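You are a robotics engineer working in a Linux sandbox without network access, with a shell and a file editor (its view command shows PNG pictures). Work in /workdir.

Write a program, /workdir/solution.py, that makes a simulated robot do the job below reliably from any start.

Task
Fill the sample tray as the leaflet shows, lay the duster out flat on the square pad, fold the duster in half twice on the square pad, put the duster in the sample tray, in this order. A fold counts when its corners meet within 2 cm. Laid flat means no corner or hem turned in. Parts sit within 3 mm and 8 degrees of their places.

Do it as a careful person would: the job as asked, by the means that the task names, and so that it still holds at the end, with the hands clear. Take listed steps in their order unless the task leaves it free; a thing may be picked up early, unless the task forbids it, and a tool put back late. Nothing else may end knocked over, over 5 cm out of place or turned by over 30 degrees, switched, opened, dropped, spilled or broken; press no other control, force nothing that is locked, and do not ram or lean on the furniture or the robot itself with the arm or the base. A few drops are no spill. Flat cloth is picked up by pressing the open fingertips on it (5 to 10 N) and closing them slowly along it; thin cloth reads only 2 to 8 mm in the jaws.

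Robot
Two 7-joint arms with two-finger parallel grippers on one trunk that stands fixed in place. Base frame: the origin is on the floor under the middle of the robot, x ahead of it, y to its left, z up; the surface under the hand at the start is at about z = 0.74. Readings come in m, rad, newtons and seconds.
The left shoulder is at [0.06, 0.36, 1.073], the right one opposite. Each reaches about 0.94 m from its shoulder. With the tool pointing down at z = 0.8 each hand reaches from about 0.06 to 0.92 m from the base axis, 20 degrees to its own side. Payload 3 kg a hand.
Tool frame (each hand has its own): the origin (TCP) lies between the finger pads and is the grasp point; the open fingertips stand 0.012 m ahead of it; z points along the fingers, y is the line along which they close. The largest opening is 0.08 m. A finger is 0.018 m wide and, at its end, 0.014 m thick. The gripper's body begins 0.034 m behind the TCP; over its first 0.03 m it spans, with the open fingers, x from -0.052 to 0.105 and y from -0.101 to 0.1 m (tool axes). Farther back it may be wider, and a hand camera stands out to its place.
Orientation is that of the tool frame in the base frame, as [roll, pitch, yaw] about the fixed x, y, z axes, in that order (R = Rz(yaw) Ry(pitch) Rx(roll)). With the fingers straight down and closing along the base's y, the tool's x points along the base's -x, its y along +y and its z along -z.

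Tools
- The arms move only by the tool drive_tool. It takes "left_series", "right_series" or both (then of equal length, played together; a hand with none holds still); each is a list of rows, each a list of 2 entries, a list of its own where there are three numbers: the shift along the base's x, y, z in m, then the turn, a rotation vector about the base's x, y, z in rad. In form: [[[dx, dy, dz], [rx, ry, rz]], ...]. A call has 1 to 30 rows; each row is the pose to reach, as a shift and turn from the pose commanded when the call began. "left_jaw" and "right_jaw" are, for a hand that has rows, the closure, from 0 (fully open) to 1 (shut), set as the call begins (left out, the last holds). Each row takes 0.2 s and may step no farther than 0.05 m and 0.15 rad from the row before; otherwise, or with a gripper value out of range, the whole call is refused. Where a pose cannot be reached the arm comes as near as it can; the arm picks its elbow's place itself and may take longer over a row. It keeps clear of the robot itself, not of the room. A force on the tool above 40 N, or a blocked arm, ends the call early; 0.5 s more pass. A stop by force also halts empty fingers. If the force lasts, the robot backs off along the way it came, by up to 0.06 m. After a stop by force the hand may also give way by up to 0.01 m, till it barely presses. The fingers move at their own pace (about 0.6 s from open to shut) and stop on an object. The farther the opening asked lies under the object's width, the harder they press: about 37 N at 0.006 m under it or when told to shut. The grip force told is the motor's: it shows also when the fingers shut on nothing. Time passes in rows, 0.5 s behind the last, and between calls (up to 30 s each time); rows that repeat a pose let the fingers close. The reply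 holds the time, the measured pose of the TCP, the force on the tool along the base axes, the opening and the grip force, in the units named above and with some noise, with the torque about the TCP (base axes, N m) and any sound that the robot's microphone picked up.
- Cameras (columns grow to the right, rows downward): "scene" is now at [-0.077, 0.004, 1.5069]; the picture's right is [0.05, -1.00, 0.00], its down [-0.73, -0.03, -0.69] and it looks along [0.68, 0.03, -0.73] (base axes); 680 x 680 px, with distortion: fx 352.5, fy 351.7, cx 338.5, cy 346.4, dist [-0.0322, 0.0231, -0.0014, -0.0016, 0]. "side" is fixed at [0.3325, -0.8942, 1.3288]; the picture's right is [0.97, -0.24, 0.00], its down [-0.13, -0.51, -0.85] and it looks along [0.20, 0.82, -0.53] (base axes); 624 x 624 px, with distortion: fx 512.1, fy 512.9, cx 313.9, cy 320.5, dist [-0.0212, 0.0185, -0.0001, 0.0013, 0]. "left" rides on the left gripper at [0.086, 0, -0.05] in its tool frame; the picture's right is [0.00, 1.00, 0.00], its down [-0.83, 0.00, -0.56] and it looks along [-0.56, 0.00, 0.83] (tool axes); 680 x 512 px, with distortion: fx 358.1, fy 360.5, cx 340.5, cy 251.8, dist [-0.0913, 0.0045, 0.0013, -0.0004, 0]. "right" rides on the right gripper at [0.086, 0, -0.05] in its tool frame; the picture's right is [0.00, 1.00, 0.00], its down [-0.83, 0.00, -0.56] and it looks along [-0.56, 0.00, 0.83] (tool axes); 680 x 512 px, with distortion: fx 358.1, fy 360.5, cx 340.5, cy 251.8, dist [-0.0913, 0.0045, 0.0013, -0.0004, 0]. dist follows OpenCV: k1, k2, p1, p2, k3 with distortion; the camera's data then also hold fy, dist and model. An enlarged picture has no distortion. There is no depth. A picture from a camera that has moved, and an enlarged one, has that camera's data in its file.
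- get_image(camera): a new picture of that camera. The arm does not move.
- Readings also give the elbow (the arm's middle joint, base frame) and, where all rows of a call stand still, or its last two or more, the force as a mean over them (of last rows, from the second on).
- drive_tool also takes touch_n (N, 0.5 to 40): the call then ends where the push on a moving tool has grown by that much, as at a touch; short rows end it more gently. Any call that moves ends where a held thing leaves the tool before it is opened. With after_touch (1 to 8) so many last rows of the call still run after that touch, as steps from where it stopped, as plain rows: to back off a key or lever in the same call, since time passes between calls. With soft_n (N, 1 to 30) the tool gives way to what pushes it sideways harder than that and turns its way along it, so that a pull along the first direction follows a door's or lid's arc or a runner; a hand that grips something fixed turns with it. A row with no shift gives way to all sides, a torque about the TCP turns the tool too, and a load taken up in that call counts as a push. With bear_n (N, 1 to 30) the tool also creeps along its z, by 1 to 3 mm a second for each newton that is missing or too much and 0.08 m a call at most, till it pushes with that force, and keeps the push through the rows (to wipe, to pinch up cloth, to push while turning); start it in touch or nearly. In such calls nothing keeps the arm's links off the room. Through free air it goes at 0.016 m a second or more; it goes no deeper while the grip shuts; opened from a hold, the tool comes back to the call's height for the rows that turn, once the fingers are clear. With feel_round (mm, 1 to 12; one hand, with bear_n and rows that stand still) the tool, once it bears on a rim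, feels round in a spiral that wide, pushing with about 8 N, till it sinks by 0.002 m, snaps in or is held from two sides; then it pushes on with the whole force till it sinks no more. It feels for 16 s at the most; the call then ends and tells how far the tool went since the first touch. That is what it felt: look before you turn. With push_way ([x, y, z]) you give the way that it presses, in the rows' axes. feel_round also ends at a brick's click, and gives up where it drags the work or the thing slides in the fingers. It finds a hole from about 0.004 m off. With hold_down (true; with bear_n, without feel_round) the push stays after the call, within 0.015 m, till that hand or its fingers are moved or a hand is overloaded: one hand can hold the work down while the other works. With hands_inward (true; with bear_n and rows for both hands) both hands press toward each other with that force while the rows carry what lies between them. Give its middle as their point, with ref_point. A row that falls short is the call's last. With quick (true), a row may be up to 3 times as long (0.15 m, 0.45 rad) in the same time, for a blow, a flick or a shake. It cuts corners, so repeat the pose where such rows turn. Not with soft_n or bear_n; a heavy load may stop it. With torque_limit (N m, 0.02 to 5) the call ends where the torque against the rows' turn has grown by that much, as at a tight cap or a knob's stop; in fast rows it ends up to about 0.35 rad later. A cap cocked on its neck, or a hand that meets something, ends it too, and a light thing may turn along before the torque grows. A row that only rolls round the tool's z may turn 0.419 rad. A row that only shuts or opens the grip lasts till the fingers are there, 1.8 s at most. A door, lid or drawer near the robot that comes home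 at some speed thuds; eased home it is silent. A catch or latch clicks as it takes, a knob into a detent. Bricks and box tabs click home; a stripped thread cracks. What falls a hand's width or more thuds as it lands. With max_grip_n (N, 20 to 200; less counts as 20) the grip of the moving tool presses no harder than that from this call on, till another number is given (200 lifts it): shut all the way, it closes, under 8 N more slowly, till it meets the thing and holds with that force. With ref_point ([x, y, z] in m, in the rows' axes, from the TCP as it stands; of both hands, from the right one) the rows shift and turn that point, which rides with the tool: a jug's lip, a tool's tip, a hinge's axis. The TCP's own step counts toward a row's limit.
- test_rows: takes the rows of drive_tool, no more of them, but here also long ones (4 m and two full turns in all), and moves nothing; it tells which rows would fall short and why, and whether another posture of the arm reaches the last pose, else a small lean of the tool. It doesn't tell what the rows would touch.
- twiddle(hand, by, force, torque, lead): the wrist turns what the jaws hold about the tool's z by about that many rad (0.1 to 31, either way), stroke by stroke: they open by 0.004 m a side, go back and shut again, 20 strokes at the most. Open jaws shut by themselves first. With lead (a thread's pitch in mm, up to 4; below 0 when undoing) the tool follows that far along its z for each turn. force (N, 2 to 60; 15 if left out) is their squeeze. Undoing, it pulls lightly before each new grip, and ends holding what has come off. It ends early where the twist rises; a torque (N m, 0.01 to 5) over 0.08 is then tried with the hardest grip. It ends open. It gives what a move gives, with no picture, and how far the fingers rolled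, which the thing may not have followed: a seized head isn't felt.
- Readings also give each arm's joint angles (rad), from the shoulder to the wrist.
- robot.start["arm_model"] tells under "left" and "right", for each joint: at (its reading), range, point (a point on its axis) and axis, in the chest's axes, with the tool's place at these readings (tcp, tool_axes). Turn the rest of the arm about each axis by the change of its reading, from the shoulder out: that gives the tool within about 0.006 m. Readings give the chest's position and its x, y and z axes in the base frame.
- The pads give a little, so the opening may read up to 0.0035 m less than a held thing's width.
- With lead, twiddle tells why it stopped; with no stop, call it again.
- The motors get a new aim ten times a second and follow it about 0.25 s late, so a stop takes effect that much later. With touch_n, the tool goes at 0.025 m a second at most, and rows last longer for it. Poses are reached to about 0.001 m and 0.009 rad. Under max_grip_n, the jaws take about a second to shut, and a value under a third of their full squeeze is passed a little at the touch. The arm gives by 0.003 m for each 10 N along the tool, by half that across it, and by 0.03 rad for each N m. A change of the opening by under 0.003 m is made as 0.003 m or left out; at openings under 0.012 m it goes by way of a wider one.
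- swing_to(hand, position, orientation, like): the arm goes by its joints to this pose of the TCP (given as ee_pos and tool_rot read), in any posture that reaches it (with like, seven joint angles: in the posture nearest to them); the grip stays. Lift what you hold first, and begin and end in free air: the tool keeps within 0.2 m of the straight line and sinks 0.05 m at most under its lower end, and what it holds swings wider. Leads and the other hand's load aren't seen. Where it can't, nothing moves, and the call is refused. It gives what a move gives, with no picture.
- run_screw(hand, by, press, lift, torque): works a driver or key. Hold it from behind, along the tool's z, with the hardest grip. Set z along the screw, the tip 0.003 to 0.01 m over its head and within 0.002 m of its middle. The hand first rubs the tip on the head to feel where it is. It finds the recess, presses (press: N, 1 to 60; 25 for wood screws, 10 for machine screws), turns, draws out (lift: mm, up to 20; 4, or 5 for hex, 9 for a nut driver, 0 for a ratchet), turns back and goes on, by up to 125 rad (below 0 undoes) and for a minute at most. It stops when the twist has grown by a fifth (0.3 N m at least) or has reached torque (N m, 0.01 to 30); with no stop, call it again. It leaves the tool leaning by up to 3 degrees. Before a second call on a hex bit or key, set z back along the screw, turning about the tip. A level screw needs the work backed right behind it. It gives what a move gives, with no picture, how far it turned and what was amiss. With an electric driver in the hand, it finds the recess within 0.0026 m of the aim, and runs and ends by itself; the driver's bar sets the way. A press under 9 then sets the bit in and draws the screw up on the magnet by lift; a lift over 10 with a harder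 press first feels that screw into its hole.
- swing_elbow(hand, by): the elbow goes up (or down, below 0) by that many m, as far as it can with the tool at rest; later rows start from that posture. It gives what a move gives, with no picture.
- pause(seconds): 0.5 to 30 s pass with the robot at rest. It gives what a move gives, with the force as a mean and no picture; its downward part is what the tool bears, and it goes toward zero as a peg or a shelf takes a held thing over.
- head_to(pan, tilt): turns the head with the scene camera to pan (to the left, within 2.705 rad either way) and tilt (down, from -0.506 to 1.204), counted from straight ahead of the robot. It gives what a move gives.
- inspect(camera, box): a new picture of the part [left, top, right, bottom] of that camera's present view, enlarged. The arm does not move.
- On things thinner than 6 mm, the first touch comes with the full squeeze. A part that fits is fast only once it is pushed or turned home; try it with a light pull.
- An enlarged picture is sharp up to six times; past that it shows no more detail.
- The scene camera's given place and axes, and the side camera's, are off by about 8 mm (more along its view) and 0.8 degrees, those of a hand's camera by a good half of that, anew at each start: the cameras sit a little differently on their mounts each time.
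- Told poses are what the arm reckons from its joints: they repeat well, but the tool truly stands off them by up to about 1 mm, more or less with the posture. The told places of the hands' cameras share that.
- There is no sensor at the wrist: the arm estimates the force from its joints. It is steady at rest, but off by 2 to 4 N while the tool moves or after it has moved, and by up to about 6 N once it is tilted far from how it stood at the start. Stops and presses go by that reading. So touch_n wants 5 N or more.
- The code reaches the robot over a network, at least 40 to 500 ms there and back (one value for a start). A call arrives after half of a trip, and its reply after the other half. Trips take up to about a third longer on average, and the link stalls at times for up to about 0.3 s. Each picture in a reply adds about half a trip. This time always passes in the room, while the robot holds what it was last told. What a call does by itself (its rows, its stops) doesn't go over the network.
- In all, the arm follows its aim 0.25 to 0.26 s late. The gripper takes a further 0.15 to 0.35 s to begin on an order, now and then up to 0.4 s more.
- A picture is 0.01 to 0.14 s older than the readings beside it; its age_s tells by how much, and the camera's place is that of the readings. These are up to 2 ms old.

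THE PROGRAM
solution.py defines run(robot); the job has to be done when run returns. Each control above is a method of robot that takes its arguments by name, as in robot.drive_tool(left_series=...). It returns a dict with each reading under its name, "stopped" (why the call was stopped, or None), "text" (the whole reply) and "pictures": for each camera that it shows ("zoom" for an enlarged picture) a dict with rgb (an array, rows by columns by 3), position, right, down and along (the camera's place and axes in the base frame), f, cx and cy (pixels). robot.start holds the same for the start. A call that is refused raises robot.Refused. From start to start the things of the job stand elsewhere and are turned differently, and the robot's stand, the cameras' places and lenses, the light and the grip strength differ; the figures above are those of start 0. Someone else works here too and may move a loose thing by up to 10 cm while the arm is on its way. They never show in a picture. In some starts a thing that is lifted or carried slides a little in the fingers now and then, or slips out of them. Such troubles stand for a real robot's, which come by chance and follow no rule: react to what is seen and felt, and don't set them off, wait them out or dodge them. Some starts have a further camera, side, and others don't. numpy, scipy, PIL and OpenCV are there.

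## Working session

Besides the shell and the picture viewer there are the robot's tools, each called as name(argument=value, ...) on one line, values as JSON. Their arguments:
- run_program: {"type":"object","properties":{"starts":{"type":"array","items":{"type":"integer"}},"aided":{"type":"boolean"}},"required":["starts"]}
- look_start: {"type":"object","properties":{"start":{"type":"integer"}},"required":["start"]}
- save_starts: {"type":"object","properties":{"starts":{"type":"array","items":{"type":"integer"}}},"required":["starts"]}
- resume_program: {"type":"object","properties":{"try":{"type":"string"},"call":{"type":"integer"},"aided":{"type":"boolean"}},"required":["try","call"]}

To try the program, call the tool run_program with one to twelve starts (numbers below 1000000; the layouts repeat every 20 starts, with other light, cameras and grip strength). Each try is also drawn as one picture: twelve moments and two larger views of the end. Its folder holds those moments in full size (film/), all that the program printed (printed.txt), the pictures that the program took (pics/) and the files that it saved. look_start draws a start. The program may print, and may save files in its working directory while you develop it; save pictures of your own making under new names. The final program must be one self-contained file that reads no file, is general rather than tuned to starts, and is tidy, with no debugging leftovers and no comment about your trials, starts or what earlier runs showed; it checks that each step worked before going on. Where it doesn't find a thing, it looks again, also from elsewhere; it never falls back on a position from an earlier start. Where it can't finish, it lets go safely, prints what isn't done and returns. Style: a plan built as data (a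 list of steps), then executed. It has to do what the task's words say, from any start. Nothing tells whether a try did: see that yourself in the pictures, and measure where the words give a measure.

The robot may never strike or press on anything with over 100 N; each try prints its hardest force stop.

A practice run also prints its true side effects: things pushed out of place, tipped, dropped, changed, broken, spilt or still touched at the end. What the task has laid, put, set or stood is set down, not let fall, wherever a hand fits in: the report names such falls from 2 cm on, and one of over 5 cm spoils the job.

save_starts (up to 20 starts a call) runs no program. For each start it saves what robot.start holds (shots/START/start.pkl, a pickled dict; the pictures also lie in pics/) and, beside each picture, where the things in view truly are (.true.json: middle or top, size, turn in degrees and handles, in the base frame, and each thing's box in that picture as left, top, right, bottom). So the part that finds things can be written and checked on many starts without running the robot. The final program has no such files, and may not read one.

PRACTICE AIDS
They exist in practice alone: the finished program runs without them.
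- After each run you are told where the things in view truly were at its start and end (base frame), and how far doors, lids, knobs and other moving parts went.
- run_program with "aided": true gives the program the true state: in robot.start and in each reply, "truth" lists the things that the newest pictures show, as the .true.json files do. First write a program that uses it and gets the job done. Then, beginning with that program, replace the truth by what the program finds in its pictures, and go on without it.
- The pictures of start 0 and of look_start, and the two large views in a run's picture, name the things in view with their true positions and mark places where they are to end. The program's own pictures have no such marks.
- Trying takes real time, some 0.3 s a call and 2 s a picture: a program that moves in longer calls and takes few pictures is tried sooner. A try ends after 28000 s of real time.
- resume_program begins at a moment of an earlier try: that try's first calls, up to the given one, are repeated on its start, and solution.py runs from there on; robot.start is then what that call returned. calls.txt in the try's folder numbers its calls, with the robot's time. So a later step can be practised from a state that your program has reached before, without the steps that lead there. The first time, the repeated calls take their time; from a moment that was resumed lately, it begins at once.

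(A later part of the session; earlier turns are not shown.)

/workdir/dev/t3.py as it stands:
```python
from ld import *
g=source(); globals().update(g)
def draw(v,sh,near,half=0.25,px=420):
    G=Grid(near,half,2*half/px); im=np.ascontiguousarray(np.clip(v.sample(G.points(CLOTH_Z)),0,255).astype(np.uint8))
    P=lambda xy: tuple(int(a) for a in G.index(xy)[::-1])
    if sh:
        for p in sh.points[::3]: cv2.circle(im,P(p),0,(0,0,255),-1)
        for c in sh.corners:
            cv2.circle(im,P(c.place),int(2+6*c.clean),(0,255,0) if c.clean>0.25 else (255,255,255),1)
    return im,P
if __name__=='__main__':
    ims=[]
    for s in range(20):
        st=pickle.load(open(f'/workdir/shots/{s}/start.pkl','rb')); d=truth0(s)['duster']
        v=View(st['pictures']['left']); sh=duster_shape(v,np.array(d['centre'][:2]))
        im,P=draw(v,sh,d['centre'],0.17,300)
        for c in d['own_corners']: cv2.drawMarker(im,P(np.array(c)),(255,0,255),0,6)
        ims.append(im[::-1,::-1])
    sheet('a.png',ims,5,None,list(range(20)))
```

```bash
cd /workdir; cat src/b_see.py src/c_things.py src/d_survey.py
```

```text
# ---------------------------------------------------------------- seeing shapes

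def lab(rgb):
    """Lightness and the two colour axes, on one scale."""
    return cv2.cvtColor(np.clip(rgb, 0, 255).astype(np.float32) / 255, cv2.COLOR_RGB2Lab)


def edge_field(image, blur=1.0, full=2.0):
    """Edges as complex numbers: the angle is twice the gradient's, the size rises to 1 with contrast."""
    smooth = cv2.GaussianBlur(lab(image), (0, 0), blur)
    slope = cv2.Sobel(smooth, cv2.CV_32F, 0, 1) / 8 + 1j * cv2.Sobel(smooth, cv2.CV_32F, 1, 0) / 8
    field = (slope ** 2).sum(-1)
    return field / (np.abs(field) + full ** 2)


def circle_votes(field, radius):
    """For each cell, how well a circle of that radius (in cells) round it lies on edges: 1 at best."""
    reach = int(radius + 3)
    offset = np.arange(-reach, reach + 1)[:, None] + 1j * np.arange(-reach, reach + 1)
    weight = np.exp(-0.5 * ((np.abs(offset) - radius) / 0.8) ** 2)
    kernel = weight / weight.sum() * np.exp(2j * np.angle(offset))
    return sum(cv2.filter2D(np.float32(part(field)), -1, np.float32(part(kernel)), borderType=cv2.BORDER_CONSTANT)
               for part in (np.real, np.imag))


def peak(values):
    return np.array(np.unravel_index(np.argmax(values), values.shape))


def edge_points(view, points, normals, z, span):
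    """The sharpest edge within span of each point, along its normal, and its contrast."""
    offsets = np.linspace(-span, span, 41)
    strips = lab(view.sample(at_height(points[:, None] + normals[:, None] * offsets[:, None], z)))
    slope = np.linalg.norm(ndimage.gaussian_filter1d(strips, 2.0, axis=1, order=1), axis=-1)
    rows, best = np.arange(len(points)), slope[:, 1:-1].argmax(1) + 1
    before, top, after = (slope[rows, best + i] for i in (-1, 0, 1))
    fine = np.clip(0.5 * (after - before) / np.maximum(2 * top - before - after, 1e-6), -1, 1)
    contrast = np.linalg.norm(strips[:, :4].mean(1) - strips[:, -4:].mean(1), axis=-1)
    return points + normals * (offsets[best] + fine * span / 20)[:, None], contrast


def fine_peak(values):
    """The place of the highest value, to a fraction of a cell."""
    top = np.clip(peak(values), 1, np.array(values.shape) - 2)
    before, after = (np.array([values[tuple(top + way * step)] for step in np.eye(2, dtype=int)]) for way in (-1, 1))
    return top + np.clip(0.5 * (after - before) / np.maximum(2 * values[tuple(top)] - before - after, 1e-6), -0.5, 0.5)


def fit_circle(view, middle, z, radius, span=0.0012):
    """Middle and radius of the circle near the given one, and the share of its edge that fits."""
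    normals = heading(np.linspace(0, 2 * np.pi, 90, endpoint=False)).T
    circle = np.array([*middle[:2], radius])
    for _ in range(2):
        edge, _ = edge_points(view, circle[:2] + normals * circle[2], normals, z, span)
        fit = optimize.least_squares(lambda c: np.linalg.norm(edge - c[:2], axis=1) - c[2], circle,
                                     loss="cauchy", f_scale=span / 6, x_scale=0.001)
        circle = fit.x
    return circle[:2], circle[2], float(np.mean(np.abs(fit.fun) < span / 4))


def find_circle(view, near, z, radius, reach, cell=0.0004):
    """The middle of the best circle of that radius within some distance of a place, and its votes."""
    grid = Grid(near, reach + radius + 4 * cell, cell)
    points = grid.points(z)
    votes = circle_votes(edge_field(view.sample(points), full=1.2) * view.shows(points), radius / cell)
    votes[np.linalg.norm(points[..., :2] - near[:2], axis=-1) > reach] = 0
    return grid.place(fine_peak(votes)), float(votes.max())


# ---------------------------------------------------------------- the things of the job

Kind = namedtuple("Kind", "name radius rim height grip ring row pitch")
REFLECTOR = Kind("reflector", radius=0.0188, rim=0.0287, height=0.029, grip=0.026, ring=0.0202, row=-0.076, pitch=0.052)
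LENS = Kind("lens", radius=0.0134, rim=0.018, height=0.021, grip=0.0228, ring=0.0171, row=-0.135, pitch=0.044)
KINDS = (REFLECTOR, LENS)
Part = namedtuple("Part", "name kind hole colour")

# The leaflet's steps after the bare tray, each row from the tray's right to its left.
LEAFLET_STEPS = (
    (REFLECTOR, ("copper", "white", "black", "gold", "silver")),
    (LENS, ("purple", "pink", "blue", "green", "yellow", "red")),
)
HUES = {"copper": 50, "gold": 77, "purple": 312, "pink": 355, "blue": 290, "green": 144, "yellow": 90, "red": 34}
PARTS = tuple(Part(f"{colour} {kind.name}", kind, (kind.row, kind.pitch * (i - (len(row) - 1) / 2)), colour)
              for kind, row in LEAFLET_STEPS for i, colour in enumerate(row))

TRAY_HALF = np.array([0.168, 0.135])
BAY_MIDDLE, BAY_HALF = np.array([0.0665, 0.0]), np.array([0.0965, 0.130])
TRAY_FLOOR_Z, TRAY_PLATE_Z, TRAY_WALL_Z = TABLE_Z + 0.005, TABLE_Z + 0.012, TABLE_Z + 0.028
RING_Z = TRAY_PLATE_Z + 0.0007
PAD_HALF, PAD_Z = 0.168, TABLE_Z + 0.002
LEAFLET_DEPTH, LEAFLET_WIDTH, LEAFLET_HEIGHT = 0.193, 0.42, 0.265
SQUARE = np.array([[-1.0, -1.0], [1.0, -1.0], [1.0, 1.0], [-1.0, 1.0]])
WORK_MIDDLE, WORK_HALF = np.array([0.62, -0.05]), np.array([0.45, 0.75])

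# A pixel, the place in a thing's frame that it shows, and which of that place's two coordinates are known.
Mark = namedtuple("Mark", "pixel place known")


def outline(corners, count, closed=True):
    """Points along the sides of an anticlockwise polygon, with their outward normals."""
    ends = np.roll(corners, -1, 0) if closed else corners[1:]
    along = np.linspace(0.04, 0.96, count)[:, None]
    points = np.concatenate([a + (b - a) * along for a, b in zip(corners, ends)])
    return points, np.concatenate([np.tile(-normal(unit(b - a)), (count, 1)) for a, b in zip(corners, ends)])


def shifted_map(values, cells):
    shift = np.float32([[1, 0, -cells[1]], [0, 1, -cells[0]]])
    return cv2.warpAffine(values, shift, values.shape[::-1], flags=cv2.INTER_NEAREST)


def best_frame(grid, yaws, score):
    """The frame (x, y, yaw) with the highest score; score gives a map for each yaw."""
    top, cell, yaw = max(((values.max(), tuple(peak(values)), yaw) for yaw in yaws for values in [score(yaw)]))
    return np.array([*grid.place(cell), yaw]), float(top)


def spot_tray(view):
    """The tray's frame, by its row of coloured rings, or None."""
    grid = Grid(WORK_MIDDLE, WORK_HALF, 0.003)
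    points = grid.points(RING_Z)
    colour = lab(view.sample(points)) * view.shows(points)[..., None]
    chroma = ndimage.gaussian_filter(colour[..., 1] + 1j * colour[..., 2], 3.0)
    coloured = [part for part in PARTS if part.colour in HUES]
    turned = [chroma * np.exp(-1j * np.radians(HUES[part.colour])) for part in coloured]
    likeness = [np.float32(np.clip(c.real - np.abs(c.imag), -8, 12)) for c in turned]

    def score(yaw):
        return sum(shifted_map(values, placed(part.hole, (0, 0, yaw)) / grid.cell)
                   for part, values in zip(coloured, likeness)) / len(coloured)

    frame, top = best_frame(grid, np.radians(np.arange(-90, 91, 3)), score)
    return frame if top > 6 else None


def match_rings(view, near):
    """The tray's frame within about 0.12 m of a guess, by the pattern of its rings, or None."""
    grid = Grid(near, 0.26, 0.0015)
    points = grid.points(RING_Z)
    field = edge_field(view.sample(points)) * view.shows(points)
    votes = {kind: cv2.GaussianBlur(circle_votes(field, kind.ring / grid.cell).clip(0, 0.5), (0, 0), 1.0)
             for kind in KINDS}

    def score(yaw):
        return sum(shifted_map(votes[part.kind], placed(part.hole, (0, 0, yaw)) / grid.cell)
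                   for part in PARTS) / len(PARTS)

    frame, top = best_frame(grid, near[2] + np.radians(np.arange(-24, 24.1, 1.0)), score)
    return frame if top > 0.17 else None


def spot_pad(view, middle=WORK_MIDDLE, half=WORK_HALF, least=9):
    """The pad's frame, as a pale square on the darker table, or None."""
    grid = Grid(middle, half, 0.004)
    points = grid.points(PAD_Z)
    light = cv2.GaussianBlur(lab(view.sample(points))[..., 0], (0, 0), 1.0)
    light[~view.shows(points)] = np.nan
    edge, normals = outline(SQUARE * PAD_HALF, 9)

    def score(yaw):
        inner, outer = (placed(edge + normals * side, (0, 0, yaw)) / grid.cell for side in (-0.009, 0.009))
        return sum(np.nan_to_num(np.clip(shifted_map(light, a) - shifted_map(light, b), -15, 15))
                   for a, b in zip(inner, outer)) / len(edge)

    frame, top = best_frame(grid, np.radians(np.arange(-45, 45, 3)), score)
    return frame if top > least else None


def spot_leaflet(view, middle=WORK_MIDDLE + [0.15, 0], half=WORK_HALF * 0.8, high=1.0):
    """The frame of the middle of the leaflet's lower edge, as a pale leaning board (its lower share high), or None."""
    light = cv2.GaussianBlur(lab(view.rgb)[..., 0], (0, 0), 0.8)
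    length = np.hypot(LEAFLET_DEPTH, LEAFLET_HEIGHT)
    corners = np.array([[high, 0.5], [0, 0.5], [0, -0.5], [high, -0.5], [high, 0.5]]) * [length, LEAFLET_WIDTH]
    edge, normals = outline(corners if high == 1 else corners[:4], 10, closed=False)
    weight = np.where(edge[:, 0] < 0.08, 3.0, 1.0)

    def search(grid, yaws, side):
        def lightness(board, yaw):
            spots = at_height(placed(board * [LEAFLET_DEPTH / length, 1], (0, 0, yaw)),
                              TABLE_Z + 0.003 + board[:, 0] * LEAFLET_HEIGHT / length)
            return view.sample(grid.points(0.0).reshape(-1, 1, 3) + spots, light)

        def score(yaw):
            step = lightness(edge - normals * side, yaw) - lightness(edge + normals * side, yaw)
            return (np.clip(step, -15, 15) @ weight / weight.sum()).reshape(grid.shape)

        return best_frame(grid, yaws, score)

    frame, _ = search(Grid(middle, half, 0.008), np.radians(np.arange(-32, 33, 4)), 0.009)
    frame, top = search(Grid(frame, 0.02, 0.002), frame[2] + np.radians(np.arange(-4, 4.1, 0.5)), 0.005)
    return frame if top > 7 else None


def see_rings(view, near):
    """The tray's rings that show, as marks."""
    tray, marks = match_rings(view, near), []
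    for part in PARTS if tray is not None else ():
        middle = placed(part.hole, tray)
        if view.shows(at_height(middle, RING_Z), 15):
            middle, votes = find_circle(view, middle, RING_Z, part.kind.ring, 0.005)
            middle, radius, share = fit_circle(view, middle, RING_Z, part.kind.ring)
            if votes > 0.15 and share > 0.6 and abs(radius - part.kind.ring) < 0.0015:
                marks.append(Mark(view.project(at_height(middle, RING_Z)), part.hole, (1, 1)))
    return marks


def see_pad_edges(view, near):
    """The ends of those of the pad's edges that show, as marks."""
    pad, marks = spot_pad(view, near, 0.33, least=6), []
    for i in range(4) if pad is not None else ():
        side = SQUARE[[i - 1, i]] * PAD_HALF
        points, normals = outline(placed(side, pad), 60, closed=False)
        for span in (0.014, 0.005):
            edge, contrast = edge_points(view, points, normals, PAD_Z, span)
            edge = edge[(contrast > 12) & view.shows(at_height(edge, PAD_Z), 15)]
            if len(edge) < 20:
                break
            middle, along = fit_line(edge, 0.001)
            points = middle + np.outer((edge - middle) @ along, along)
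            normals = normals[:len(points)]
        else:
            marks += [Mark(view.project(at_height(end, PAD_Z)), side[0], side[0] == side[1]) for end in points[[0, -1]]]
    return marks


def fit_line(points, slack):
    """A point on the line that most of the points follow, and its direction."""
    half = len(points) // 2
    gaps = [np.abs((points - a) @ normal(unit(b - a))) for a, b in zip(points[:half], points[half:])]
    close = points[min(gaps, key=lambda gap: np.minimum(gap, slack).sum()) < slack]
    return close.mean(0), np.linalg.svd(close - close.mean(0))[2][0]


def crossing(first, second):
    return first[0] + first[1] * np.linalg.lstsq(
        np.column_stack([first[1], -second[1]]), second[0] - first[0], rcond=None)[0][0]


def calibrate(sightings, frame, z):
    """A camera's mount error and a thing's frame, from pictures with their marks, or None."""
    sightings = [(picture, Mark(*map(np.array, zip(*marks)))) for picture, marks in sightings]

    def misfit(x):
        return np.concatenate([
            (within(x[6:], View(picture, x[:6]).on_plane(marks.pixel, z)) - marks.place)[marks.known > 0]
            for picture, marks in sightings] + [x[:6] * 0.02])

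    fit = optimize.least_squares(misfit, np.r_[np.zeros(6), frame], loss="soft_l1", f_scale=0.0005, x_scale=0.001)
    return (fit.x[:6], fit.x[6:]) if np.percentile(np.abs(fit.fun), 80) < 0.0013 else None

# ---------------------------------------------------------------- getting one's bearings

class Job:
    """The robot and what it has found out so far."""

    def __init__(self, robot):
        self.body = Body(robot)
        self.tray = self.pad = self.leaflet = self.duster = None
        self.loose = {}
        self.seated = set()


def rise(job, hands, z):
    """Lift those of the hands that are under z straight up."""
    low = {hand: [job.body.pose(hand).level(z)] for hand in hands if job.body.pose(hand).position[2] < z - 0.005}
    if low:
        job.body.drive(low)


def resting_pose(hand):
    position = [0.38, OUTWARD[hand] * 0.60, 1.03]
    return Pose(position, -OUTWARD[hand] * 0.7)


def park(job, *hands):
    away = [hand for hand in hands if distance(job.body.pose(hand).position, resting_pose(hand).position) > 0.02]
    if away:
        rise(job, away, 0.87)
        job.body.drive({hand: [resting_pose(hand)] for hand in away}, opening=MAX_OPENING)


def look_from(job, hand, pose):
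    if not job.body.move(hand, pose, opening=MAX_OPENING):
        raise Trouble(f"the {hand} camera cannot get to its viewpoint")
    return job.body.view(hand)


def find_furniture(job):
    """Find the tray, the pad and the leaflet roughly, with the head's camera."""
    park(job, *HANDS)
    for pan, tilt in ((0.0, 0.87), (-0.3, 0.8), (0.3, 0.8), (0.0, 1.0)):
        job.body.call("head_to", pan=pan, tilt=tilt)
        view = job.body.view("scene")
        found = spot_tray(view), spot_pad(view), spot_leaflet(view)
        if all(frame is not None for frame in found):
            job.tray, job.pad, job.leaflet = found
            return
    raise Trouble("the tray, the pad and the leaflet are not all in sight")


def sight_marks(job, hand, see, frame, z, viewpoints):
    """Look at a thing from several sides, which tells both its frame and how the hand's camera sits."""
    sightings = []
    for target, height, yaw, slant in viewpoints:
        view = look_from(job, hand, looking_pose(at_height(placed(target, frame), z), height, yaw, slant))
        marks = see(view, frame)
        if len(marks) >= 4:
            sightings.append((view.picture, marks))
    fit = calibrate(sightings, frame, z) if len(sightings) >= 3 else None
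    if fit is None:
        raise Trouble(f"the views of the {hand} camera do not agree")
    job.body.camera_error[hand] = fit[0]
    return fit[1]


def measure_pad(job):
    park(job, "right")
    job.pad = sight_marks(job, "left", see_pad_edges, job.pad, PAD_Z, (
        ((0.0, 0.12), 0.38, 0.9, 0.15), ((0.05, 0.0), 0.38, 0.0, 0.15),
        ((-0.08, -0.03), 0.36, -1.5, 0.15), ((0.10, -0.03), 0.36, -1.5, 0.15)))


def measure_tray(job):
    park(job, "left")
    job.tray = sight_marks(job, "right", see_rings, job.tray, RING_Z, (
        ((-0.105, 0.0), 0.25, -1.1, 0.2), ((-0.09, 0.06), 0.22, 0.0, 0.25), ((-0.09, -0.07), 0.22, 0.0, 0.25),
        ((-0.09, 0.0), 0.22, 1.5, 0.25)))


def measure_leaflet(job):
    """Look at the leaflet's lower edge, which the hand has to keep clear of."""
    for half, height in ((0.05, 0.34), (0.14, 0.38)):
        view = look_from(job, "right", looking_pose(at_height(job.leaflet, TABLE_Z), height, 0.0, 0.5))
        frame = spot_leaflet(view, job.leaflet, half, high=0.4)
        if frame is not None:
            job.leaflet = frame
            return
    raise Trouble("the leaflet is not where it was")
```

run_program(starts=[0,3,5,7,10,11], aided=true)

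```text
start 0: the program ran to its end; ended at 412 s after 243 calls; force stops 3, the hardest at 40 N; side effects: none; picture: runs/029_start0/film.png
truly, at the start (base frame, m): gold sample reflector middle [0.425, -0.36, 0.754], turned -36.0 degrees; white sample reflector middle [0.524, -0.363, 0.754], turned -171.0 degrees; silver sample reflector middle [0.629, -0.297, 0.754], turned -92.0 degrees; brown sample reflector middle [0.779, -0.44, 0.754], turned -75.0 degrees; black sample reflector middle [0.79, -0.361, 0.754], turned -107.0 degrees; blue sample lens middle [0.816, -0.209, 0.751], turned 6.0 degrees; pink sample lens middle [0.667, -0.404, 0.751], turned 147.0 degrees; red sample lens middle [0.707, -0.334, 0.751], turned 170.0 degrees; purple sample lens middle [0.43, -0.474, 0.751], turned 30.0 degrees; yellow sample lens middle [0.508, -0.426, 0.751], turned 78.0 degrees; green sample lens middle [0.795, -0.297, 0.751], turned 84.0 degrees; duster middle [0.693, 0.518, 0.754], its own corners [[0.639, 0.593, 0.741], [0.629, 0.509, 0.741], [0.766, 0.445, 0.742], [0.812, 0.573, 0.741]], 36% lying open; square pad top [0.6, 0.225, 0.742], turned -90.0 degrees; sample tray top [0.667, -0.11, 0.745], turned -90.0 degrees; sample tray middle [0.6, -0.11, 0.754], turned -90.0 degrees
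truly, at the end (base frame, m): gold sample reflector middle [0.425, -0.36, 0.754], turned -36.0 degrees; white sample reflector middle [0.524, -0.363, 0.754], turned -171.0 degrees; silver sample reflector middle [0.629, -0.297, 0.754], turned -92.0 degrees; brown sample reflector middle [0.779, -0.44, 0.754], turned -75.0 degrees; black sample reflector middle [0.79, -0.361, 0.754], turned -107.0 degrees; blue sample lens middle [0.816, -0.209, 0.751], turned 6.0 degrees; pink sample lens middle [0.667, -0.404, 0.751], turned 147.0 degrees; red sample lens middle [0.707, -0.334, 0.751], turned 170.0 degrees; purple sample lens middle [0.43, -0.474, 0.751], turned 30.0 degrees; yellow sample lens middle [0.508, -0.426, 0.751], turned 78.0 degrees; green sample lens middle [0.795, -0.297, 0.751], turned 84.0 degrees; duster middle [0.668, 0.164, 0.745], its own corners [[0.726, 0.035, 0.744], [0.726, 0.039, 0.741], [0.734, 0.293, 0.743], [0.729, 0.29, 0.755]], 50% lying open; square pad top [0.6, 0.225, 0.742], turned -90.0 degrees; sample tray top [0.667, -0.11, 0.745], turned -90.0 degrees

start 3: the program ran to its end; ended at 502 s after 270 calls; force stops 0; side effects: none; picture: runs/029_start3/film.png
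truly, at the start (base frame, m): gold sample reflector middle [0.486, -0.447, 0.754], turned -140.0 degrees; white sample reflector middle [0.514, -0.619, 0.754], turned 155.0 degrees; silver sample reflector middle [0.61, -0.456, 0.754], turned 102.0 degrees; brown sample reflector middle [0.707, -0.509, 0.754], turned -25.0 degrees; black sample reflector middle [0.908, -0.576, 0.754], turned -153.0 degrees; blue sample lens middle [0.523, -0.508, 0.751], turned -23.0 degrees; pink sample lens middle [0.554, -0.45, 0.751], turned -90.0 degrees; red sample lens middle [0.431, -0.515, 0.751], turned -137.0 degrees; purple sample lens middle [0.615, -0.526, 0.751], turned -101.0 degrees; yellow sample lens middle [0.789, -0.503, 0.751], turned 169.0 degrees; green sample lens middle [0.634, -0.589, 0.751], turned 126.0 degrees; duster middle [0.604, 0.394, 0.754], its own corners [[0.561, 0.469, 0.741], [0.535, 0.389, 0.741], [0.667, 0.304, 0.741], [0.645, 0.385, 0.759]], 34% lying open; square pad top [0.6, 0.075, 0.742], turned -90.0 degrees; sample tray top [0.667, -0.26, 0.745], turned -90.0 degrees; sample tray middle [0.6, -0.26, 0.754], turned -90.0 degrees
truly, at the end (base frame, m): gold sample reflector middle [0.486, -0.447, 0.754], turned -140.0 degrees; white sample reflector middle [0.514, -0.619, 0.754], turned 155.0 degrees; silver sample reflector middle [0.61, -0.456, 0.754], turned 102.0 degrees; brown sample reflector middle [0.707, -0.509, 0.754], turned -25.0 degrees; black sample reflector middle [0.908, -0.576, 0.754], turned -153.0 degrees; blue sample lens middle [0.523, -0.508, 0.751], turned -23.0 degrees; pink sample lens middle [0.554, -0.45, 0.751], turned -90.0 degrees; red sample lens middle [0.431, -0.515, 0.751], turned -137.0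 degrees; purple sample lens middle [0.615, -0.526, 0.751], turned -101.0 degrees; yellow sample lens middle [0.789, -0.503, 0.751], turned 169.0 degrees; green sample lens middle [0.634, -0.589, 0.751], turned 126.0 degrees; duster middle [0.583, 0.087, 0.746], its own corners [[0.435, -0.024, 0.747], [0.482, 0.234, 0.746], [0.663, 0.117, 0.753], [0.697, -0.048, 0.743]], 87% lying open; square pad top [0.6, 0.075, 0.742], turned -90.0 degrees; sample tray top [0.667, -0.26, 0.745], turned -90.0 degrees; strap box middle [0.4, 0.805, 0.751], turned -95.0 degrees; folded blue t-shirt middle [0.648, 0.723, 0.769], turned -89.0 degrees

start 5: the program ran to its end; ended at 187 s after 100 calls; force stops 1, the hardest at 40 N; side effects: none; picture: runs/029_start5/film.png
truly, at the start (base frame, m): gold sample reflector middle [0.662, -0.368, 0.754], turned -24.0 degrees; white sample reflector middle [0.564, -0.459, 0.754], turned 171.0 degrees; silver sample reflector middle [0.474, -0.375, 0.754], turned 46.0 degrees; brown sample reflector middle [0.493, -0.476, 0.754], turned -20.0 degrees; black sample reflector middle [0.553, -0.37, 0.754], turned -75.0 degrees; blue sample lens middle [0.528, -0.556, 0.751], turned 13.0 degrees; pink sample lens middle [0.312, -0.359, 0.751], turned 172.0 degrees; red sample lens middle [0.409, -0.381, 0.751], turned -80.0 degrees; purple sample lens middle [0.414, -0.431, 0.751], turned 4.0 degrees; yellow sample lens middle [0.585, -0.535, 0.751], turned -35.0 degrees; green sample lens middle [0.732, -0.387, 0.751], turned -2.0 degrees; duster middle [0.439, 0.455, 0.754], its own corners [[0.385, 0.526, 0.741], [0.363, 0.448, 0.741], [0.515, 0.386, 0.741], [0.49, 0.529, 0.741]], 39% lying open; square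 pad top [0.45, 0.175, 0.742], turned -90.0 degrees; sample tray top [0.517, -0.16, 0.745], turned -90.0 degrees; sample tray middle [0.45, -0.16, 0.754], turned -90.0 degrees; sample tray leaflet middle [0.78, -0.094, 0.873], turned -102.0 degrees
truly, at the end (base frame, m): gold sample reflector middle [0.662, -0.368, 0.754], turned -24.0 degrees; white sample reflector middle [0.564, -0.459, 0.754], turned 171.0 degrees; silver sample reflector middle [0.474, -0.375, 0.754], turned 46.0 degrees; brown sample reflector middle [0.493, -0.476, 0.754], turned -20.0 degrees; black sample reflector middle [0.553, -0.37, 0.754], turned -75.0 degrees; blue sample lens middle [0.528, -0.556, 0.751], turned 13.0 degrees; pink sample lens middle [0.312, -0.359, 0.751], turned 172.0 degrees; red sample lens middle [0.409, -0.381, 0.751], turned -80.0 degrees; purple sample lens middle [0.414, -0.431, 0.751], turned 4.0 degrees; yellow sample lens middle [0.585, -0.535, 0.751], turned -35.0 degrees; green sample lens middle [0.732, -0.387, 0.751], turned -2.0 degrees; duster middle [0.46, 0.163, 0.744], its own corners [[0.34, 0.304, 0.743], [0.326, 0.051, 0.76], [0.582, 0.019, 0.748], [0.597, 0.283, 0.743]], 97% lying open; square pad top [0.45, 0.175, 0.742], turned -90.0 degrees; sample tray top [0.517, -0.16, 0.745], turned -90.0 degrees; folded blue t-shirt middle [0.498, 0.823, 0.769], turned -89.0 degrees; folded blue t-shirt middle [0.505, 0.826, 0.749], turned -91.0 degrees

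start 7: the program ran to its end; ended at 378 s after 203 calls; force stops 0; side effects: none; picture: runs/029_start7/film.png
truly, at the start (base frame, m): gold sample reflector middle [0.659, -0.483, 0.754], turned -38.0 degrees; white sample reflector middle [0.581, -0.412, 0.754], turned -178.0 degrees; silver sample reflector middle [0.67, -0.411, 0.754], turned 2.0 degrees; brown sample reflector middle [0.752, -0.504, 0.754], turned -116.0 degrees; black sample reflector middle [0.772, -0.576, 0.754], turned 33.0 degrees; blue sample lens middle [0.861, -0.372, 0.751], turned -32.0 degrees; pink sample lens middle [0.536, -0.612, 0.751], turned 116.0 degrees; red sample lens middle [0.488, -0.448, 0.751], turned 12.0 degrees; purple sample lens middle [0.726, -0.4, 0.751], turned 127.0 degrees; yellow sample lens middle [0.526, -0.539, 0.751], turned 51.0 degrees; green sample lens middle [0.822, -0.47, 0.751], turned -4.0 degrees; duster middle [0.685, 0.425, 0.755], its own corners [[0.637, 0.495, 0.741], [0.615, 0.421, 0.741], [0.773, 0.329, 0.741], [0.798, 0.502, 0.742]], 45% lying open; square pad top [0.65, 0.125, 0.742], turned -90.0 degrees; sample tray top [0.717, -0.21, 0.745], turned -90.0 degrees; sample tray middle [0.65, -0.21, 0.754], turned -90.0 degrees
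truly, at the end (base frame, m): gold sample reflector middle [0.659, -0.483, 0.754], turned -38.0 degrees; white sample reflector middle [0.581, -0.412, 0.754], turned -178.0 degrees; silver sample reflector middle [0.67, -0.411, 0.754], turned 2.0 degrees; brown sample reflector middle [0.752, -0.504, 0.754], turned -116.0 degrees; black sample reflector middle [0.772, -0.576, 0.754], turned 33.0 degrees; blue sample lens middle [0.861, -0.372, 0.751], turned -32.0 degrees; pink sample lens middle [0.536, -0.612, 0.751], turned 116.0 degrees; red sample lens middle [0.488, -0.448, 0.751], turned 12.0 degrees; purple sample lens middle [0.726, -0.4, 0.751], turned 127.0 degrees; yellow sample lens middle [0.526, -0.539, 0.751], turned 51.0 degrees; green sample lens middle [0.822, -0.47, 0.751], turned -4.0 degrees; duster middle [0.715, 0.061, 0.745], its own corners [[0.751, -0.072, 0.741], [0.799, 0.177, 0.748], [0.758, 0.186, 0.749], [0.706, -0.058, 0.745]], 46% lying open; square pad top [0.65, 0.125, 0.742], turned -90.0 degrees; sample tray top [0.717, -0.21, 0.745], turned -90.0 degrees; strap box middle [0.45, 0.855, 0.751], turned -95.0 degrees; folded blue t-shirt middle [0.698, 0.773, 0.769], turned -89.0 degrees

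start 10: the program ran to its end; ended at 335 s after 178 calls; force stops 1, the hardest at 40 N; side effects: none; picture: runs/029_start10/film.png
truly, at the start (base frame, m): gold sample reflector middle [0.471, -0.571, 0.754], turned 68.0 degrees; white sample reflector middle [0.452, -0.386, 0.754], turned -6.0 degrees; silver sample reflector middle [0.486, -0.483, 0.754], turned -15.0 degrees; brown sample reflector middle [0.573, -0.569, 0.754], turned -80.0 degrees; black sample reflector middle [0.526, -0.41, 0.754], turned 75.0 degrees; blue sample lens middle [0.393, -0.5, 0.751], turned -168.0 degrees; pink sample lens middle [0.712, -0.486, 0.751], turned -154.0 degrees; red sample lens middle [0.284, -0.575, 0.751], turned 152.0 degrees; purple sample lens middle [0.621, -0.484, 0.751], turned -177.0 degrees; yellow sample lens middle [0.309, -0.458, 0.751], turned -21.0 degrees; green sample lens middle [0.378, -0.438, 0.751], turned 17.0 degrees; duster middle [0.503, 0.403, 0.757], its own corners [[0.461, 0.494, 0.741], [0.445, 0.395, 0.741], [0.584, 0.317, 0.741], [0.595, 0.478, 0.741]], 35% lying open; square pad top [0.45, 0.125, 0.742], turned -90.0 degrees; sample tray top [0.517, -0.21, 0.745], turned -90.0 degrees; sample tray middle [0.45, -0.21, 0.754], turned -90.0 degrees; sample tray leaflet middle [0.782, -0.198, 0.873], turned -101.0 degrees
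truly, at the end (base frame, m): gold sample reflector middle [0.471, -0.571, 0.754], turned 68.0 degrees; white sample reflector middle [0.452, -0.386, 0.754], turned -6.0 degrees; silver sample reflector middle [0.486, -0.483, 0.754], turned -15.0 degrees; brown sample reflector middle [0.573, -0.569, 0.754], turned -80.0 degrees; black sample reflector middle [0.526, -0.41, 0.754], turned 75.0 degrees; blue sample lens middle [0.393, -0.5, 0.751], turned -168.0 degrees; pink sample lens middle [0.712, -0.486, 0.751], turned -154.0 degrees; red sample lens middle [0.284, -0.575, 0.751], turned 152.0 degrees; purple sample lens middle [0.621, -0.484, 0.751], turned -177.0 degrees; yellow sample lens middle [0.309, -0.458, 0.751], turned -21.0 degrees; green sample lens middle [0.378, -0.438, 0.751], turned 17.0 degrees; duster middle [0.494, 0.055, 0.745], its own corners [[0.604, 0.145, 0.746], [0.484, -0.073, 0.757], [0.487, -0.074, 0.758], [0.604, 0.15, 0.743]], 49% lying open; square pad top [0.45, 0.125, 0.742], turned -90.0 degrees; sample tray top [0.517, -0.21, 0.745], turned -90.0 degrees; folded blue t-shirt middle [0.498, 0.773, 0.769], turned -89.0 degrees; folded blue t-shirt middle [0.505, 0.776, 0.749], turned -91.0 degrees

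start 11: the program ran to its end; ended at 520 s after 238 calls; force stops 0; side effects: none; picture: runs/029_start11/film.png
truly, at the start (base frame, m): gold sample reflector middle [0.49, -0.545, 0.754], turned 99.0 degrees; white sample reflector middle [0.678, -0.72, 0.754], turned 157.0 degrees; silver sample reflector middle [0.561, -0.74, 0.754], turned 34.0 degrees; brown sample reflector middle [0.769, -0.7, 0.754], turned -94.0 degrees; black sample reflector middle [0.641, -0.634, 0.754], turned -49.0 degrees; blue sample lens middle [0.528, -0.605, 0.751], turned 145.0 degrees; pink sample lens middle [0.433, -0.588, 0.751], turned 96.0 degrees; red sample lens middle [0.449, -0.643, 0.751], turned 15.0 degrees; purple sample lens middle [0.622, -0.568, 0.751], turned 154.0 degrees; yellow sample lens middle [0.7, -0.64, 0.751], turned -108.0 degrees; green sample lens middle [0.455, -0.699, 0.751], turned -101.0 degrees; duster middle [0.574, 0.249, 0.753], its own corners [[0.523, 0.324, 0.741], [0.504, 0.244, 0.741], [0.651, 0.176, 0.741], [0.681, 0.311, 0.741]], 39% lying open; square pad top [0.6, -0.025, 0.742], turned -90.0 degrees; sample tray top [0.667, -0.36, 0.745], turned -90.0 degrees; sample tray middle [0.6, -0.36, 0.754], turned -90.0 degrees
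truly, at the end (base frame, m): gold sample reflector middle [0.49, -0.545, 0.754], turned 99.0 degrees; white sample reflector middle [0.678, -0.72, 0.754], turned 157.0 degrees; silver sample reflector middle [0.561, -0.74, 0.754], turned 34.0 degrees; brown sample reflector middle [0.769, -0.7, 0.754], turned -94.0 degrees; black sample reflector middle [0.641, -0.634, 0.754], turned -49.0 degrees; blue sample lens middle [0.528, -0.605, 0.751], turned 145.0 degrees; pink sample lens middle [0.433, -0.588, 0.751], turned 96.0 degrees; red sample lens middle [0.449, -0.643, 0.751], turned 15.0 degrees; purple sample lens middle [0.622, -0.568, 0.751], turned 154.0 degrees; yellow sample lens middle [0.7, -0.64, 0.751], turned -108.0 degrees; green sample lens middle [0.455, -0.699, 0.751], turned -101.0 degrees; duster middle [0.582, -0.02, 0.745], its own corners [[0.717, -0.148, 0.748], [0.705, 0.113, 0.743], [0.454, 0.11, 0.744], [0.46, -0.154, 0.743]], 95% lying open; square pad top [0.6, -0.025, 0.742], turned -90.0 degrees; sample tray top [0.667, -0.36, 0.745], turned -90.0 degrees; strap box middle [0.4, 0.705, 0.751], turned -95.0 degrees; red tub middle [0.4, 0.792, 0.758], turned -90.0 degrees
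```

```bash
cd /workdir; for s in 0 3 5; do echo == $s; grep -E "STEP|DO |SHAPE|TRUE|AHEAD|TROUBLE|Laying|Second|Trace" runs/029_start$s/log.txt | sed -E 's/\[\[.*//' | cut -c1-170; done
```

```text
== 0
STEP lay_flat 22
  SHAPE [27] t=50 0.351 size [211 159] sides [103 159 201 158] clean [0.0, 0.3, 0.9, 0.0] [ 0.7    0.511 -0.153]
  TRUE  open 0.36 top 0.789 z [1, 1, 2, 1] d [85, 151, 136, 174, 195, 194] 
  DO trail
  SHAPE [49] t=99 0.571 size [254 245] sides [254 253 117 230] clean [0.9, 0.0, 0.1, 0.2] [ 0.65   0.298 -0.538]
  TRUE  open 0.58 top 0.767 z [3, 21, 19, 1] d [254, 225, 87, 214, 173, 311] 
  DO lay
  SHAPE [61] t=127 0.900 size [260 260] sides [251 258 252 226] clean [0.4, 0.8, 0.9, 0.1] [0.578 0.24  0.014]
  TRUE  open 0.92 top 0.758 z [15, 5, 3, 3] d [256, 260, 238, 204, 349, 326] 
  DO comb_lengthwise
  SHAPE [69] t=140 0.931 size [262 266] sides [261 259 248 239] clean [0.9, 0.8, 0.9, 0.0] [ 0.524  0.222 -0.019]
  TRUE  open 0.95 top 0.753 z [11, 5, 3, 1] d [263, 261, 233, 221, 360, 330] 
  SHAPE [77] t=151 0.942 size [263 266] sides [261 259 255 238] clean [0.8, 0.9, 0.9, 0.0] [0.587 0.223 0.024]
  TRUE  open 0.96 top 0.753 z [13, 5, 3, 3] d [263, 263, 241, 221, 364, 333] 
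  DO comb_sideways
  SHAPE [85] t=162 0.933 size [260 266] sides [260 259 262 234] clean [0.7, 0.9, 0.9, 0.2] [ 0.588  0.29  -0.005]
  TRUE  open 0.96 top 0.753 z [13, 5, 1, 3] d [262, 264, 247, 214, 364, 332] 
  SHAPE [93] t=171 0.941 size [261 268] sides [261 262 252 238] clean [0.8, 0.9, 0.8, 0.0] [0.587 0.232 0.014]
  TRUE  open 0.95 top 0.753 z [13, 5, 3, 3] d [264, 265, 236, 223, 364, 332] 
  DO brush_lengthwise
  SHAPE [104] t=195 0.944 size [265 265] sides [262 260 263 229] clean [0.9, 0.8, 0.9, 0.0] [0.583 0.231 0.028]
  TRUE  open 0.96 top 0.753 z [13, 5, 3, 3] d [263, 264, 241, 219, 365, 330] 
  DO brush_sideways
  SHAPE [115] t=216 0.948 size [263 268] sides [261 261 262 235] clean [0.9, 0.9, 0.8, 0.1] [0.582 0.234 0.023]
  TRUE  open 0.97 top 0.752 z [12, 5, 3, 3] d [264, 263, 239, 224, 366, 332] 
  DO comb_sideways
  SHAPE [123] t=226 0.946 size [261 268] sides [261 261 262 234] clean [0.9, 0.9, 0.8, 0.1] [ 0.586  0.288 -0.009]
  TRUE  open 0.98 top 0.752 z [12, 5, 1, 3] d [264, 264, 240, 221, 366, 331] 
  SHAPE [131] t=236 0.949 size [262 269] sides [262 262 252 240] clean [0.9, 0.9, 0.9, 0.0] [ 0.59   0.23  -0.002]
  TRUE  open 0.96 top 0.752 z [12, 5, 3, 3] d [264, 264, 237, 225, 366, 332] 
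  DO lay
  SHAPE [143] t=261 0.899 size [254 267] sides [251 264 243 236] clean [0.8, 0.9, 0.9, 0.1] [ 0.601  0.227 -0.032]
  TRUE  open 0.91 top 0.759 z [13, 5, 3, 3] d [256, 260, 202, 222, 338, 323] 
  DO comb_lengthwise
  SHAPE [151] t=274 0.952 size [261 266] sides [257 264 252 239] clean [0.9, 0.9, 0.7, 0.0] [ 0.522  0.226 -0.014]
  TRUE  open 0.97 top 0.752 z [11, 6, 3, 1] d [261, 262, 235, 225, 365, 327] 
  SHAPE [159] t=286 0.964 size [263 267] sides [262 265 260 256] clean [0.9, 0.9, 0.8, 0.6] [0.586 0.222 0.036]
  TRUE  open 0.99 top 0.754 z [12, 4, 3, 3] d [264, 264, 264, 255, 369, 372] 
  DO comb_sideways
  SHAPE [167] t=298 0.955 size [261 267] sides [260 265 261 245] clean [0.9, 0.8, 0.6, 0.3] [0.59  0.287 0.021]
  TRUE  open 0.97 top 0.757 z [12, 5, 1, 1] d [263, 264, 261, 246, 366, 365] 
  SHAPE [175] t=308 0.964 size [262 268] sides [262 265 258 258] clean [0.9, 0.9, 0.6, 0.7] [0.589 0.228 0.005]
  TRUE  open 0.99 top 0.752 z [12, 5, 3, 3] d [264, 265, 261, 257, 367, 373] 
STEP fold_once 175
  AHEAD right [-5. -1.]
  AHEAD left [-2. -4.]
  TRUE released open 0.51 top 0.76 z [20, 5, 3, 19] d [18, 264, 25, 253, 259, 260] 
  SHAPE [193] t=335 0.486 size [132 270] sides [130 264 127 271] clean [0.9, 0.8, 0.8, 0.8] [0.644 0.228 0.   ]
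  TRUE  open 0.51 top 0.758 z [15, 4, 3, 14] d [12, 263, 11, 259, 260, 262] 
STEP turn_strip 193
  SHAPE [201] t=349 0.488 size [269 132] sides [263 130 270 131] clean [0.9, 0.8, 0.8, 0.9] [0.591 0.22  0.059]
  TRUE  open 0.51 top 0.757 z [15, 4, 3, 14] d [12, 264, 12, 258, 261, 262] 
STEP fold_twice 201
Second fold: the pinch did not take the cloth
  SHAPE [212] t=364 0.482 size [268 132] sides [253 130 268 126] clean [0.7, 0.8, 0.9, 0.9] [0.582 0.22  0.05 ]
  TRUE  open 0.49 top 0.758 z [10, 3, 3, 14] d [7, 252, 12, 251, 254, 250] 
Second fold: the pinch did not take the cloth
  SHAPE [223] t=380 0.481 size [266 132] sides [257 130 267 126] clean [0.7, 0.8, 0.9, 0.9] [0.572 0.218 0.044]
  TRUE  open 0.5 top 0.759 z [11, 3, 3, 15] d [9, 254, 13, 252, 255, 251] 
Second fold: the pinch did not take the cloth
  SHAPE [234] t=395 0.477 size [265 132] sides [254 130 256 124] clean [0.5, 0.8, 0.8, 0.3] [0.556 0.222 0.069]
  TRUE  open 0.49 top 0.758 z [7, 3, 3, 15] d [5, 253, 13, 254, 256, 251] 
TROUBLE fold_twice the corners do not meet
STEP turn_packet 234
  SHAPE [242] t=408 0.480 size [131 267] sides [127 255 131 260] clean [0.4, 0.6, 0.7, 0.8] [ 0.667  0.165 -0.009]
  TRUE  open 0.5 top 0.755 z [4, 1, 3, 15] d [5, 254, 13, 255, 258, 251] 
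TROUBLE turn_packet the folds came apart
STEP stow 242
TROUBLE stow the duster cannot be pinched where it lies
== 3
STEP lay_flat 22
  SHAPE [27] t=49 0.334 size [216 153] sides [182 157 146 116] clean [0.0, 0.5, 0.0, 0.5] [ 0.607  0.387 -0.387]
  TRUE  open 0.34 top 0.783 z [1, 1, 1, 19] d [84, 157, 86, 120, 196, 112] 
  DO trail
  SHAPE [49] t=94 0.540 size [270 228] sides [258 246 125 187] clean [0.9, 0.0, 0.0, 0.0] [ 0.655  0.142 -0.684]
  TRUE  open 0.54 top 0.78 z [3, 7, 8, 3] d [171, 259, 232, 52, 276, 133] 
  DO lay
  SHAPE [61] t=118 0.792 size [262 258] sides [238 218 256 257] clean [0.0, 0.7, 0.9, 0.8] [0.583 0.076 0.   ]
  TRUE  open 0.81 top 0.766 z [3, 13, 7, 3] d [260, 251, 205, 223, 368, 287] 
  DO lay
  SHAPE [73] t=144 0.947 size [266 264] sides [253 259 231 250] clean [0.0, 0.7, 0.0, 0.9] [ 0.581  0.07  -0.027]
  TRUE  open 0.96 top 0.765 z [4, 12, 8, 25] d [251, 256, 244, 236, 369, 327] 
  DO comb_lengthwise
  SHAPE [81] t=157 0.948 size [265 266] sides [255 258 233 262] clean [0.6, 0.7, 0.0, 0.8] [0.536 0.09  0.131]
  TRUE  open 0.96 top 0.765 z [-1, 12, 8, 25] d [260, 259, 242, 244, 376, 331] 
  SHAPE [89] t=171 0.962 size [269 266] sides [262 243 252 264] clean [0.6, 0.9, 0.0, 0.8] [ 0.577  0.089 -0.045]
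  TRUE  open 0.98 top 0.753 z [3, 13, 3, 4] d [261, 260, 237, 241, 378, 325] 
  DO comb_sideways
  SHAPE [97] t=182 0.965 size [268 266] sides [261 250 249 262] clean [0.5, 0.9, 0.0, 0.9] [ 0.584  0.14  -0.036]
  TRUE  open 0.97 top 0.753 z [1, 13, 4, 4] d [260, 259, 241, 240, 378, 326] 
  SHAPE [105] t=193 0.969 size [267 267] sides [261 252 246 263] clean [0.6, 0.9, 0.0, 0.9] [0.589 0.077 0.005]
  TRUE  open 0.98 top 0.753 z [3, 13, 4, 4] d [260, 259, 242, 238, 378, 327] 
  DO brush_lengthwise
  SHAPE [116] t=218 0.970 size [266 269] sides [263 259 242 263] clean [0.8, 0.9, 0.0, 0.9] [0.59  0.077 0.01 ]
  TRUE  open 0.98 top 0.76 z [3, 11, 3, 20] d [262, 262, 243, 246, 378, 336] 
  DO comb_lengthwise
  SHAPE [124] t=231 0.965 size [269 265] sides [264 254 246 262] clean [0.8, 0.9, 0.0, 0.9] [0.538 0.085 0.09 ]
  TRUE  open 0.98 top 0.76 z [1, 11, 4, 20] d [261, 264, 245, 245, 379, 336] 
  SHAPE [132] t=244 0.978 size [269 267] sides [265 257 249 262] clean [0.8, 0.8, 0.0, 0.8] [0.584 0.073 0.016]
  TRUE  open 0.98 top 0.752 z [3, 12, 5, 6] d [261, 262, 246, 242, 378, 335] 
  DO brush_sideways
  SHAPE [143] t=268 0.977 size [269 267] sides [264 263 243 264] clean [0.8, 0.9, 0.0, 0.9] [0.585 0.073 0.015]
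  TRUE  open 0.98 top 0.753 z [3, 12, 5, 10] d [261, 262, 250, 242, 378, 337] 
  DO lay
  SHAPE [155] t=290 0.958 size [265 266] sides [254 264 234 265] clean [0.5, 0.9, 0.0, 0.6] [0.579 0.078 0.029]
  TRUE  open 0.97 top 0.756 z [3, 16, 6, 7] d [255, 257, 248, 233, 373, 327] 
  DO comb_lengthwise
  SHAPE [163] t=303 0.961 size [264 266] sides [255 262 238 256] clean [0.2, 0.9, 0.0, 0.7] [0.521 0.077 0.029]
  TRUE  open 0.97 top 0.753 z [0, 6, 6, 7] d [254, 262, 247, 239, 376, 330] 
  SHAPE [171] t=317 0.977 size [268 266] sides [259 257 250 264] clean [0.6, 0.9, 0.0, 0.8] [ 0.568  0.093 -0.159]
  TRUE  open 0.99 top 0.754 z [3, 14, 5, 5] d [258, 259, 247, 242, 378, 332] 
  DO comb_sideways
  SHAPE [179] t=329 0.974 size [265 267] sides [259 256 250 264] clean [0.7, 0.9, 0.0, 0.6] [0.587 0.144 0.   ]
  TRUE  open 0.98 top 0.755 z [1, 15, 5, 4] d [259, 258, 247, 242, 378, 332] 
  SHAPE [187] t=340 0.979 size [266 268] sides [260 257 249 264] clean [0.6, 0.8, 0.0, 0.7] [0.589 0.078 0.   ]
  TRUE  open 0.99 top 0.755 z [3, 15, 5, 5] d [258, 259, 247, 240, 377, 332] 
  DO brush_lengthwise
  SHAPE [198] t=364 0.974 size [267 267] sides [256 264 245 265] clean [0.4, 0.9, 0.0, 0.7] [ 0.582  0.074 -0.057]
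  TRUE  open 0.99 top 0.76 z [3, 7, 5, 20] d [255, 263, 253, 245, 377, 339] 
  DO comb_lengthwise
  SHAPE [206] t=377 0.970 size [267 266] sides [253 264 245 262] clean [0.2, 0.9, 0.0, 0.7] [0.53  0.08  0.047]
  TRUE  open 0.99 top 0.76 z [1, 5, 5, 20] d [254, 264, 250, 248, 378, 339] 
  SHAPE [214] t=388 0.982 size [268 267] sides [260 259 250 265] clean [0.6, 0.9, 0.0, 0.8] [ 0.571  0.095 -0.138]
  TRUE  open 1.0 top 0.754 z [3, 14, 5, 5] d [259, 262, 248, 244, 379, 335] 
  DO brush_lengthwise
  SHAPE [225] t=413 0.981 size [268 267] sides [260 264 247 265] clean [0.6, 0.9, 0.0, 0.8] [ 0.571  0.094 -0.145]
  TRUE  open 0.99 top 0.76 z [3, 11, 5, 20] d [260, 264, 251, 248, 378, 344] 
  DO trail
  SHAPE [247] t=462 0.777 size [239 269] sides [233 246 175 263] clean [0.9, 0.0, 0.0, 0.5] [ 0.61   0.127 -0.279]
  TRUE  open 0.77 top 0.777 z [9, 4, 37, 8] d [257, 199, 173, 226, 236, 342] 
  SHAPE [255] t=474 0.800 size [239 267] sides [239 238 184 266] clean [0.9, 0.1, 0.0, 0.5] [ 0.59   0.081 -0.011]
  TRUE  open 0.79 top 0.77 z [8, 7, 28, 18] d [259, 200, 166, 221, 247, 333] 
  DO comb_lengthwise
  SHAPE [263] t=487 0.843 size [250 268] sides [244 188 262 266] clean [0.9, 0.5, 0.2, 0.6] [0.537 0.093 0.174]
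  TRUE  open 0.85 top 0.767 z [7, 4, 22, 3] d [261, 217, 173, 242, 256, 355] 
TROUBLE lay_flat it will not lie flat
== 5
STEP lay_flat 22
  SHAPE [27] t=45 0.391 size [235 159] sides [205 132 179  85] clean [0.0, 0.4, 0.0, 0.5] [ 0.451  0.459 -0.369]
  TRUE  open 0.39 top 0.783 z [1, 1, 1, 1] d [81, 164, 145, 105, 191, 151] 
  DO trail
  SHAPE [49] t=90 0.410 size [151 285] sides [125 257 156 178] clean [0.9, 0.2, 0.3, 0.9] [0.592 0.217 0.027]
  TRUE  open 0.42 top 0.77 z [3, 12, 8, 5] d [256, 30, 226, 79, 272, 217] 
  DO lay
  SHAPE [61] t=117 0.767 size [259 263] sides [257 264 162 261] clean [0.8, 0.8, 0.5, 0.9] [ 0.513  0.209 -0.351]
  TRUE  open 0.78 top 0.764 z [1, 7, 11, 3] d [262, 264, 247, 120, 364, 222] 
  DO lay
  SHAPE [73] t=142 0.927 size [261 266] sides [257 258 230 267] clean [0.7, 0.9, 0.9, 0.6] [0.448 0.182 0.042]
  TRUE  open 0.94 top 0.762 z [3, 13, 11, 3] d [256, 262, 260, 231, 354, 360] 
  DO comb_lengthwise
  SHAPE [81] t=155 0.952 size [263 267] sides [257 261 255 262] clean [0.8, 0.9, 0.9, 0.8] [0.52  0.162 0.128]
  TRUE  open 0.97 top 0.753 z [3, 13, 7, 1] d [257, 263, 264, 256, 371, 365] 
  SHAPE [89] t=168 0.960 size [265 266] sides [264 260 259 262] clean [0.9, 1.0, 0.9, 0.7] [ 0.468  0.167 -0.043]
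  TRUE  open 0.97 top 0.752 z [3, 12, 8, 3] d [258, 265, 263, 260, 374, 367] 
STEP fold_once 89
TROUBLE fold_once the pinch did not take the cloth
```

```bash
cd /workdir; cat dev/looks.py dev/last.sh dev/rs.sh dev/pics.py
```

```text
import sys,re
from t3 import *
def errs(d):
    for l in open(d+'/log.txt'):
        if l.startswith('frames'):
            m=re.findall(r"'(left|right)': array\(\[([^\]]*)\]",l)
            return {h:np.array([float(x) for x in v.split(',')]) for h,v in m}
def looks(d,half=0.24,px=300):
    E=errs(d); out=[]; L=open(d+'/log.txt').read().split('\n'); last=None; on=False
    pad=np.array(truth0(int(d.split('start')[1]))['square pad']['top'][:2])
    for l in L:
        if l.startswith('frames'): on=True
        m=re.match(r"\s+\[(\d+)\].*(get_image|inspect) \{'camera': '(left|right)'",l)
        if m and on:
            p=load(f'{d}/p{int(m[1]):03d}.pkl'); v=View(p,E[m[3]]); t=thing(p,'duster')
            c=np.array(t['centre'][:2]) if t else pad
            sh=duster_shape(v,c); im,P=draw(v,sh,c,half,px)
            if t:
                for q in t['own_corners']: cv2.drawMarker(im,P(np.array(q)),(255,0,255),0,6)
            out.append((im[::-1,::-1],f"{d.split('start')[1]}:{m[1]}{m[3][0]} {t['lies_open'] if t else ''} {sh.area/0.0713 if sh else 0:.2f}"))
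    return out
if __name__=='__main__':
    n=int(sys.argv[2]); px=int(sys.argv[3]); ims=[];lb=[]
    for s in sys.argv[4:]:
        o=looks(f'/workdir/runs/{sys.argv[1]}_start{s}',px=px)
        o=o[:n] if n>0 else o[n:]
        o+=[(np.zeros((px,px,3)),'')]*(abs(n)-len(o))
        ims+=[a for a,b in o]; lb+=[b for a,b in o]
    sheet('a.png',ims,abs(n),None,lb)
#!/bin/bash
d=$(ls -d /workdir/runs/* | tail -1); date +%T; grep -E "TRUE|SHAPE|real|Error|Trouble|TROUBLE|stopped|reach|NOTE$1" $d/log.txt | cut -c1-${2:-200}
#!/bin/bash
# rs.sh run_dir experiment.py
cd /workdir; python dev/ctx.py $1 > /tmp/ctx.py; cat src/*.py dev/devlib.py /tmp/ctx.py $2 > solution.py; python -c "import solution"
import sys
from ld import *
d=sorted(glob.glob('/workdir/runs/*'))[-1] if sys.argv[1]=='-' else '/workdir/runs/'+sys.argv[1]
cols,w=int(sys.argv[2]),int(sys.argv[3])
fs=sorted(glob.glob(d+'/p[0-9]*.pkl'))
if len(sys.argv)>4: fs=[f for f in fs if eval(sys.argv[4],{'n':int(f[-7:-4])})]
ims=[load(f)['rgb'] for f in fs]
sheet('a.png',[im[20:,90:590] if im.shape[:2]==(512,680) and load(f)["f"]<380 else im for im,f in zip(ims,fs)],cols,w,[f[-7:-4] for f in fs])
```

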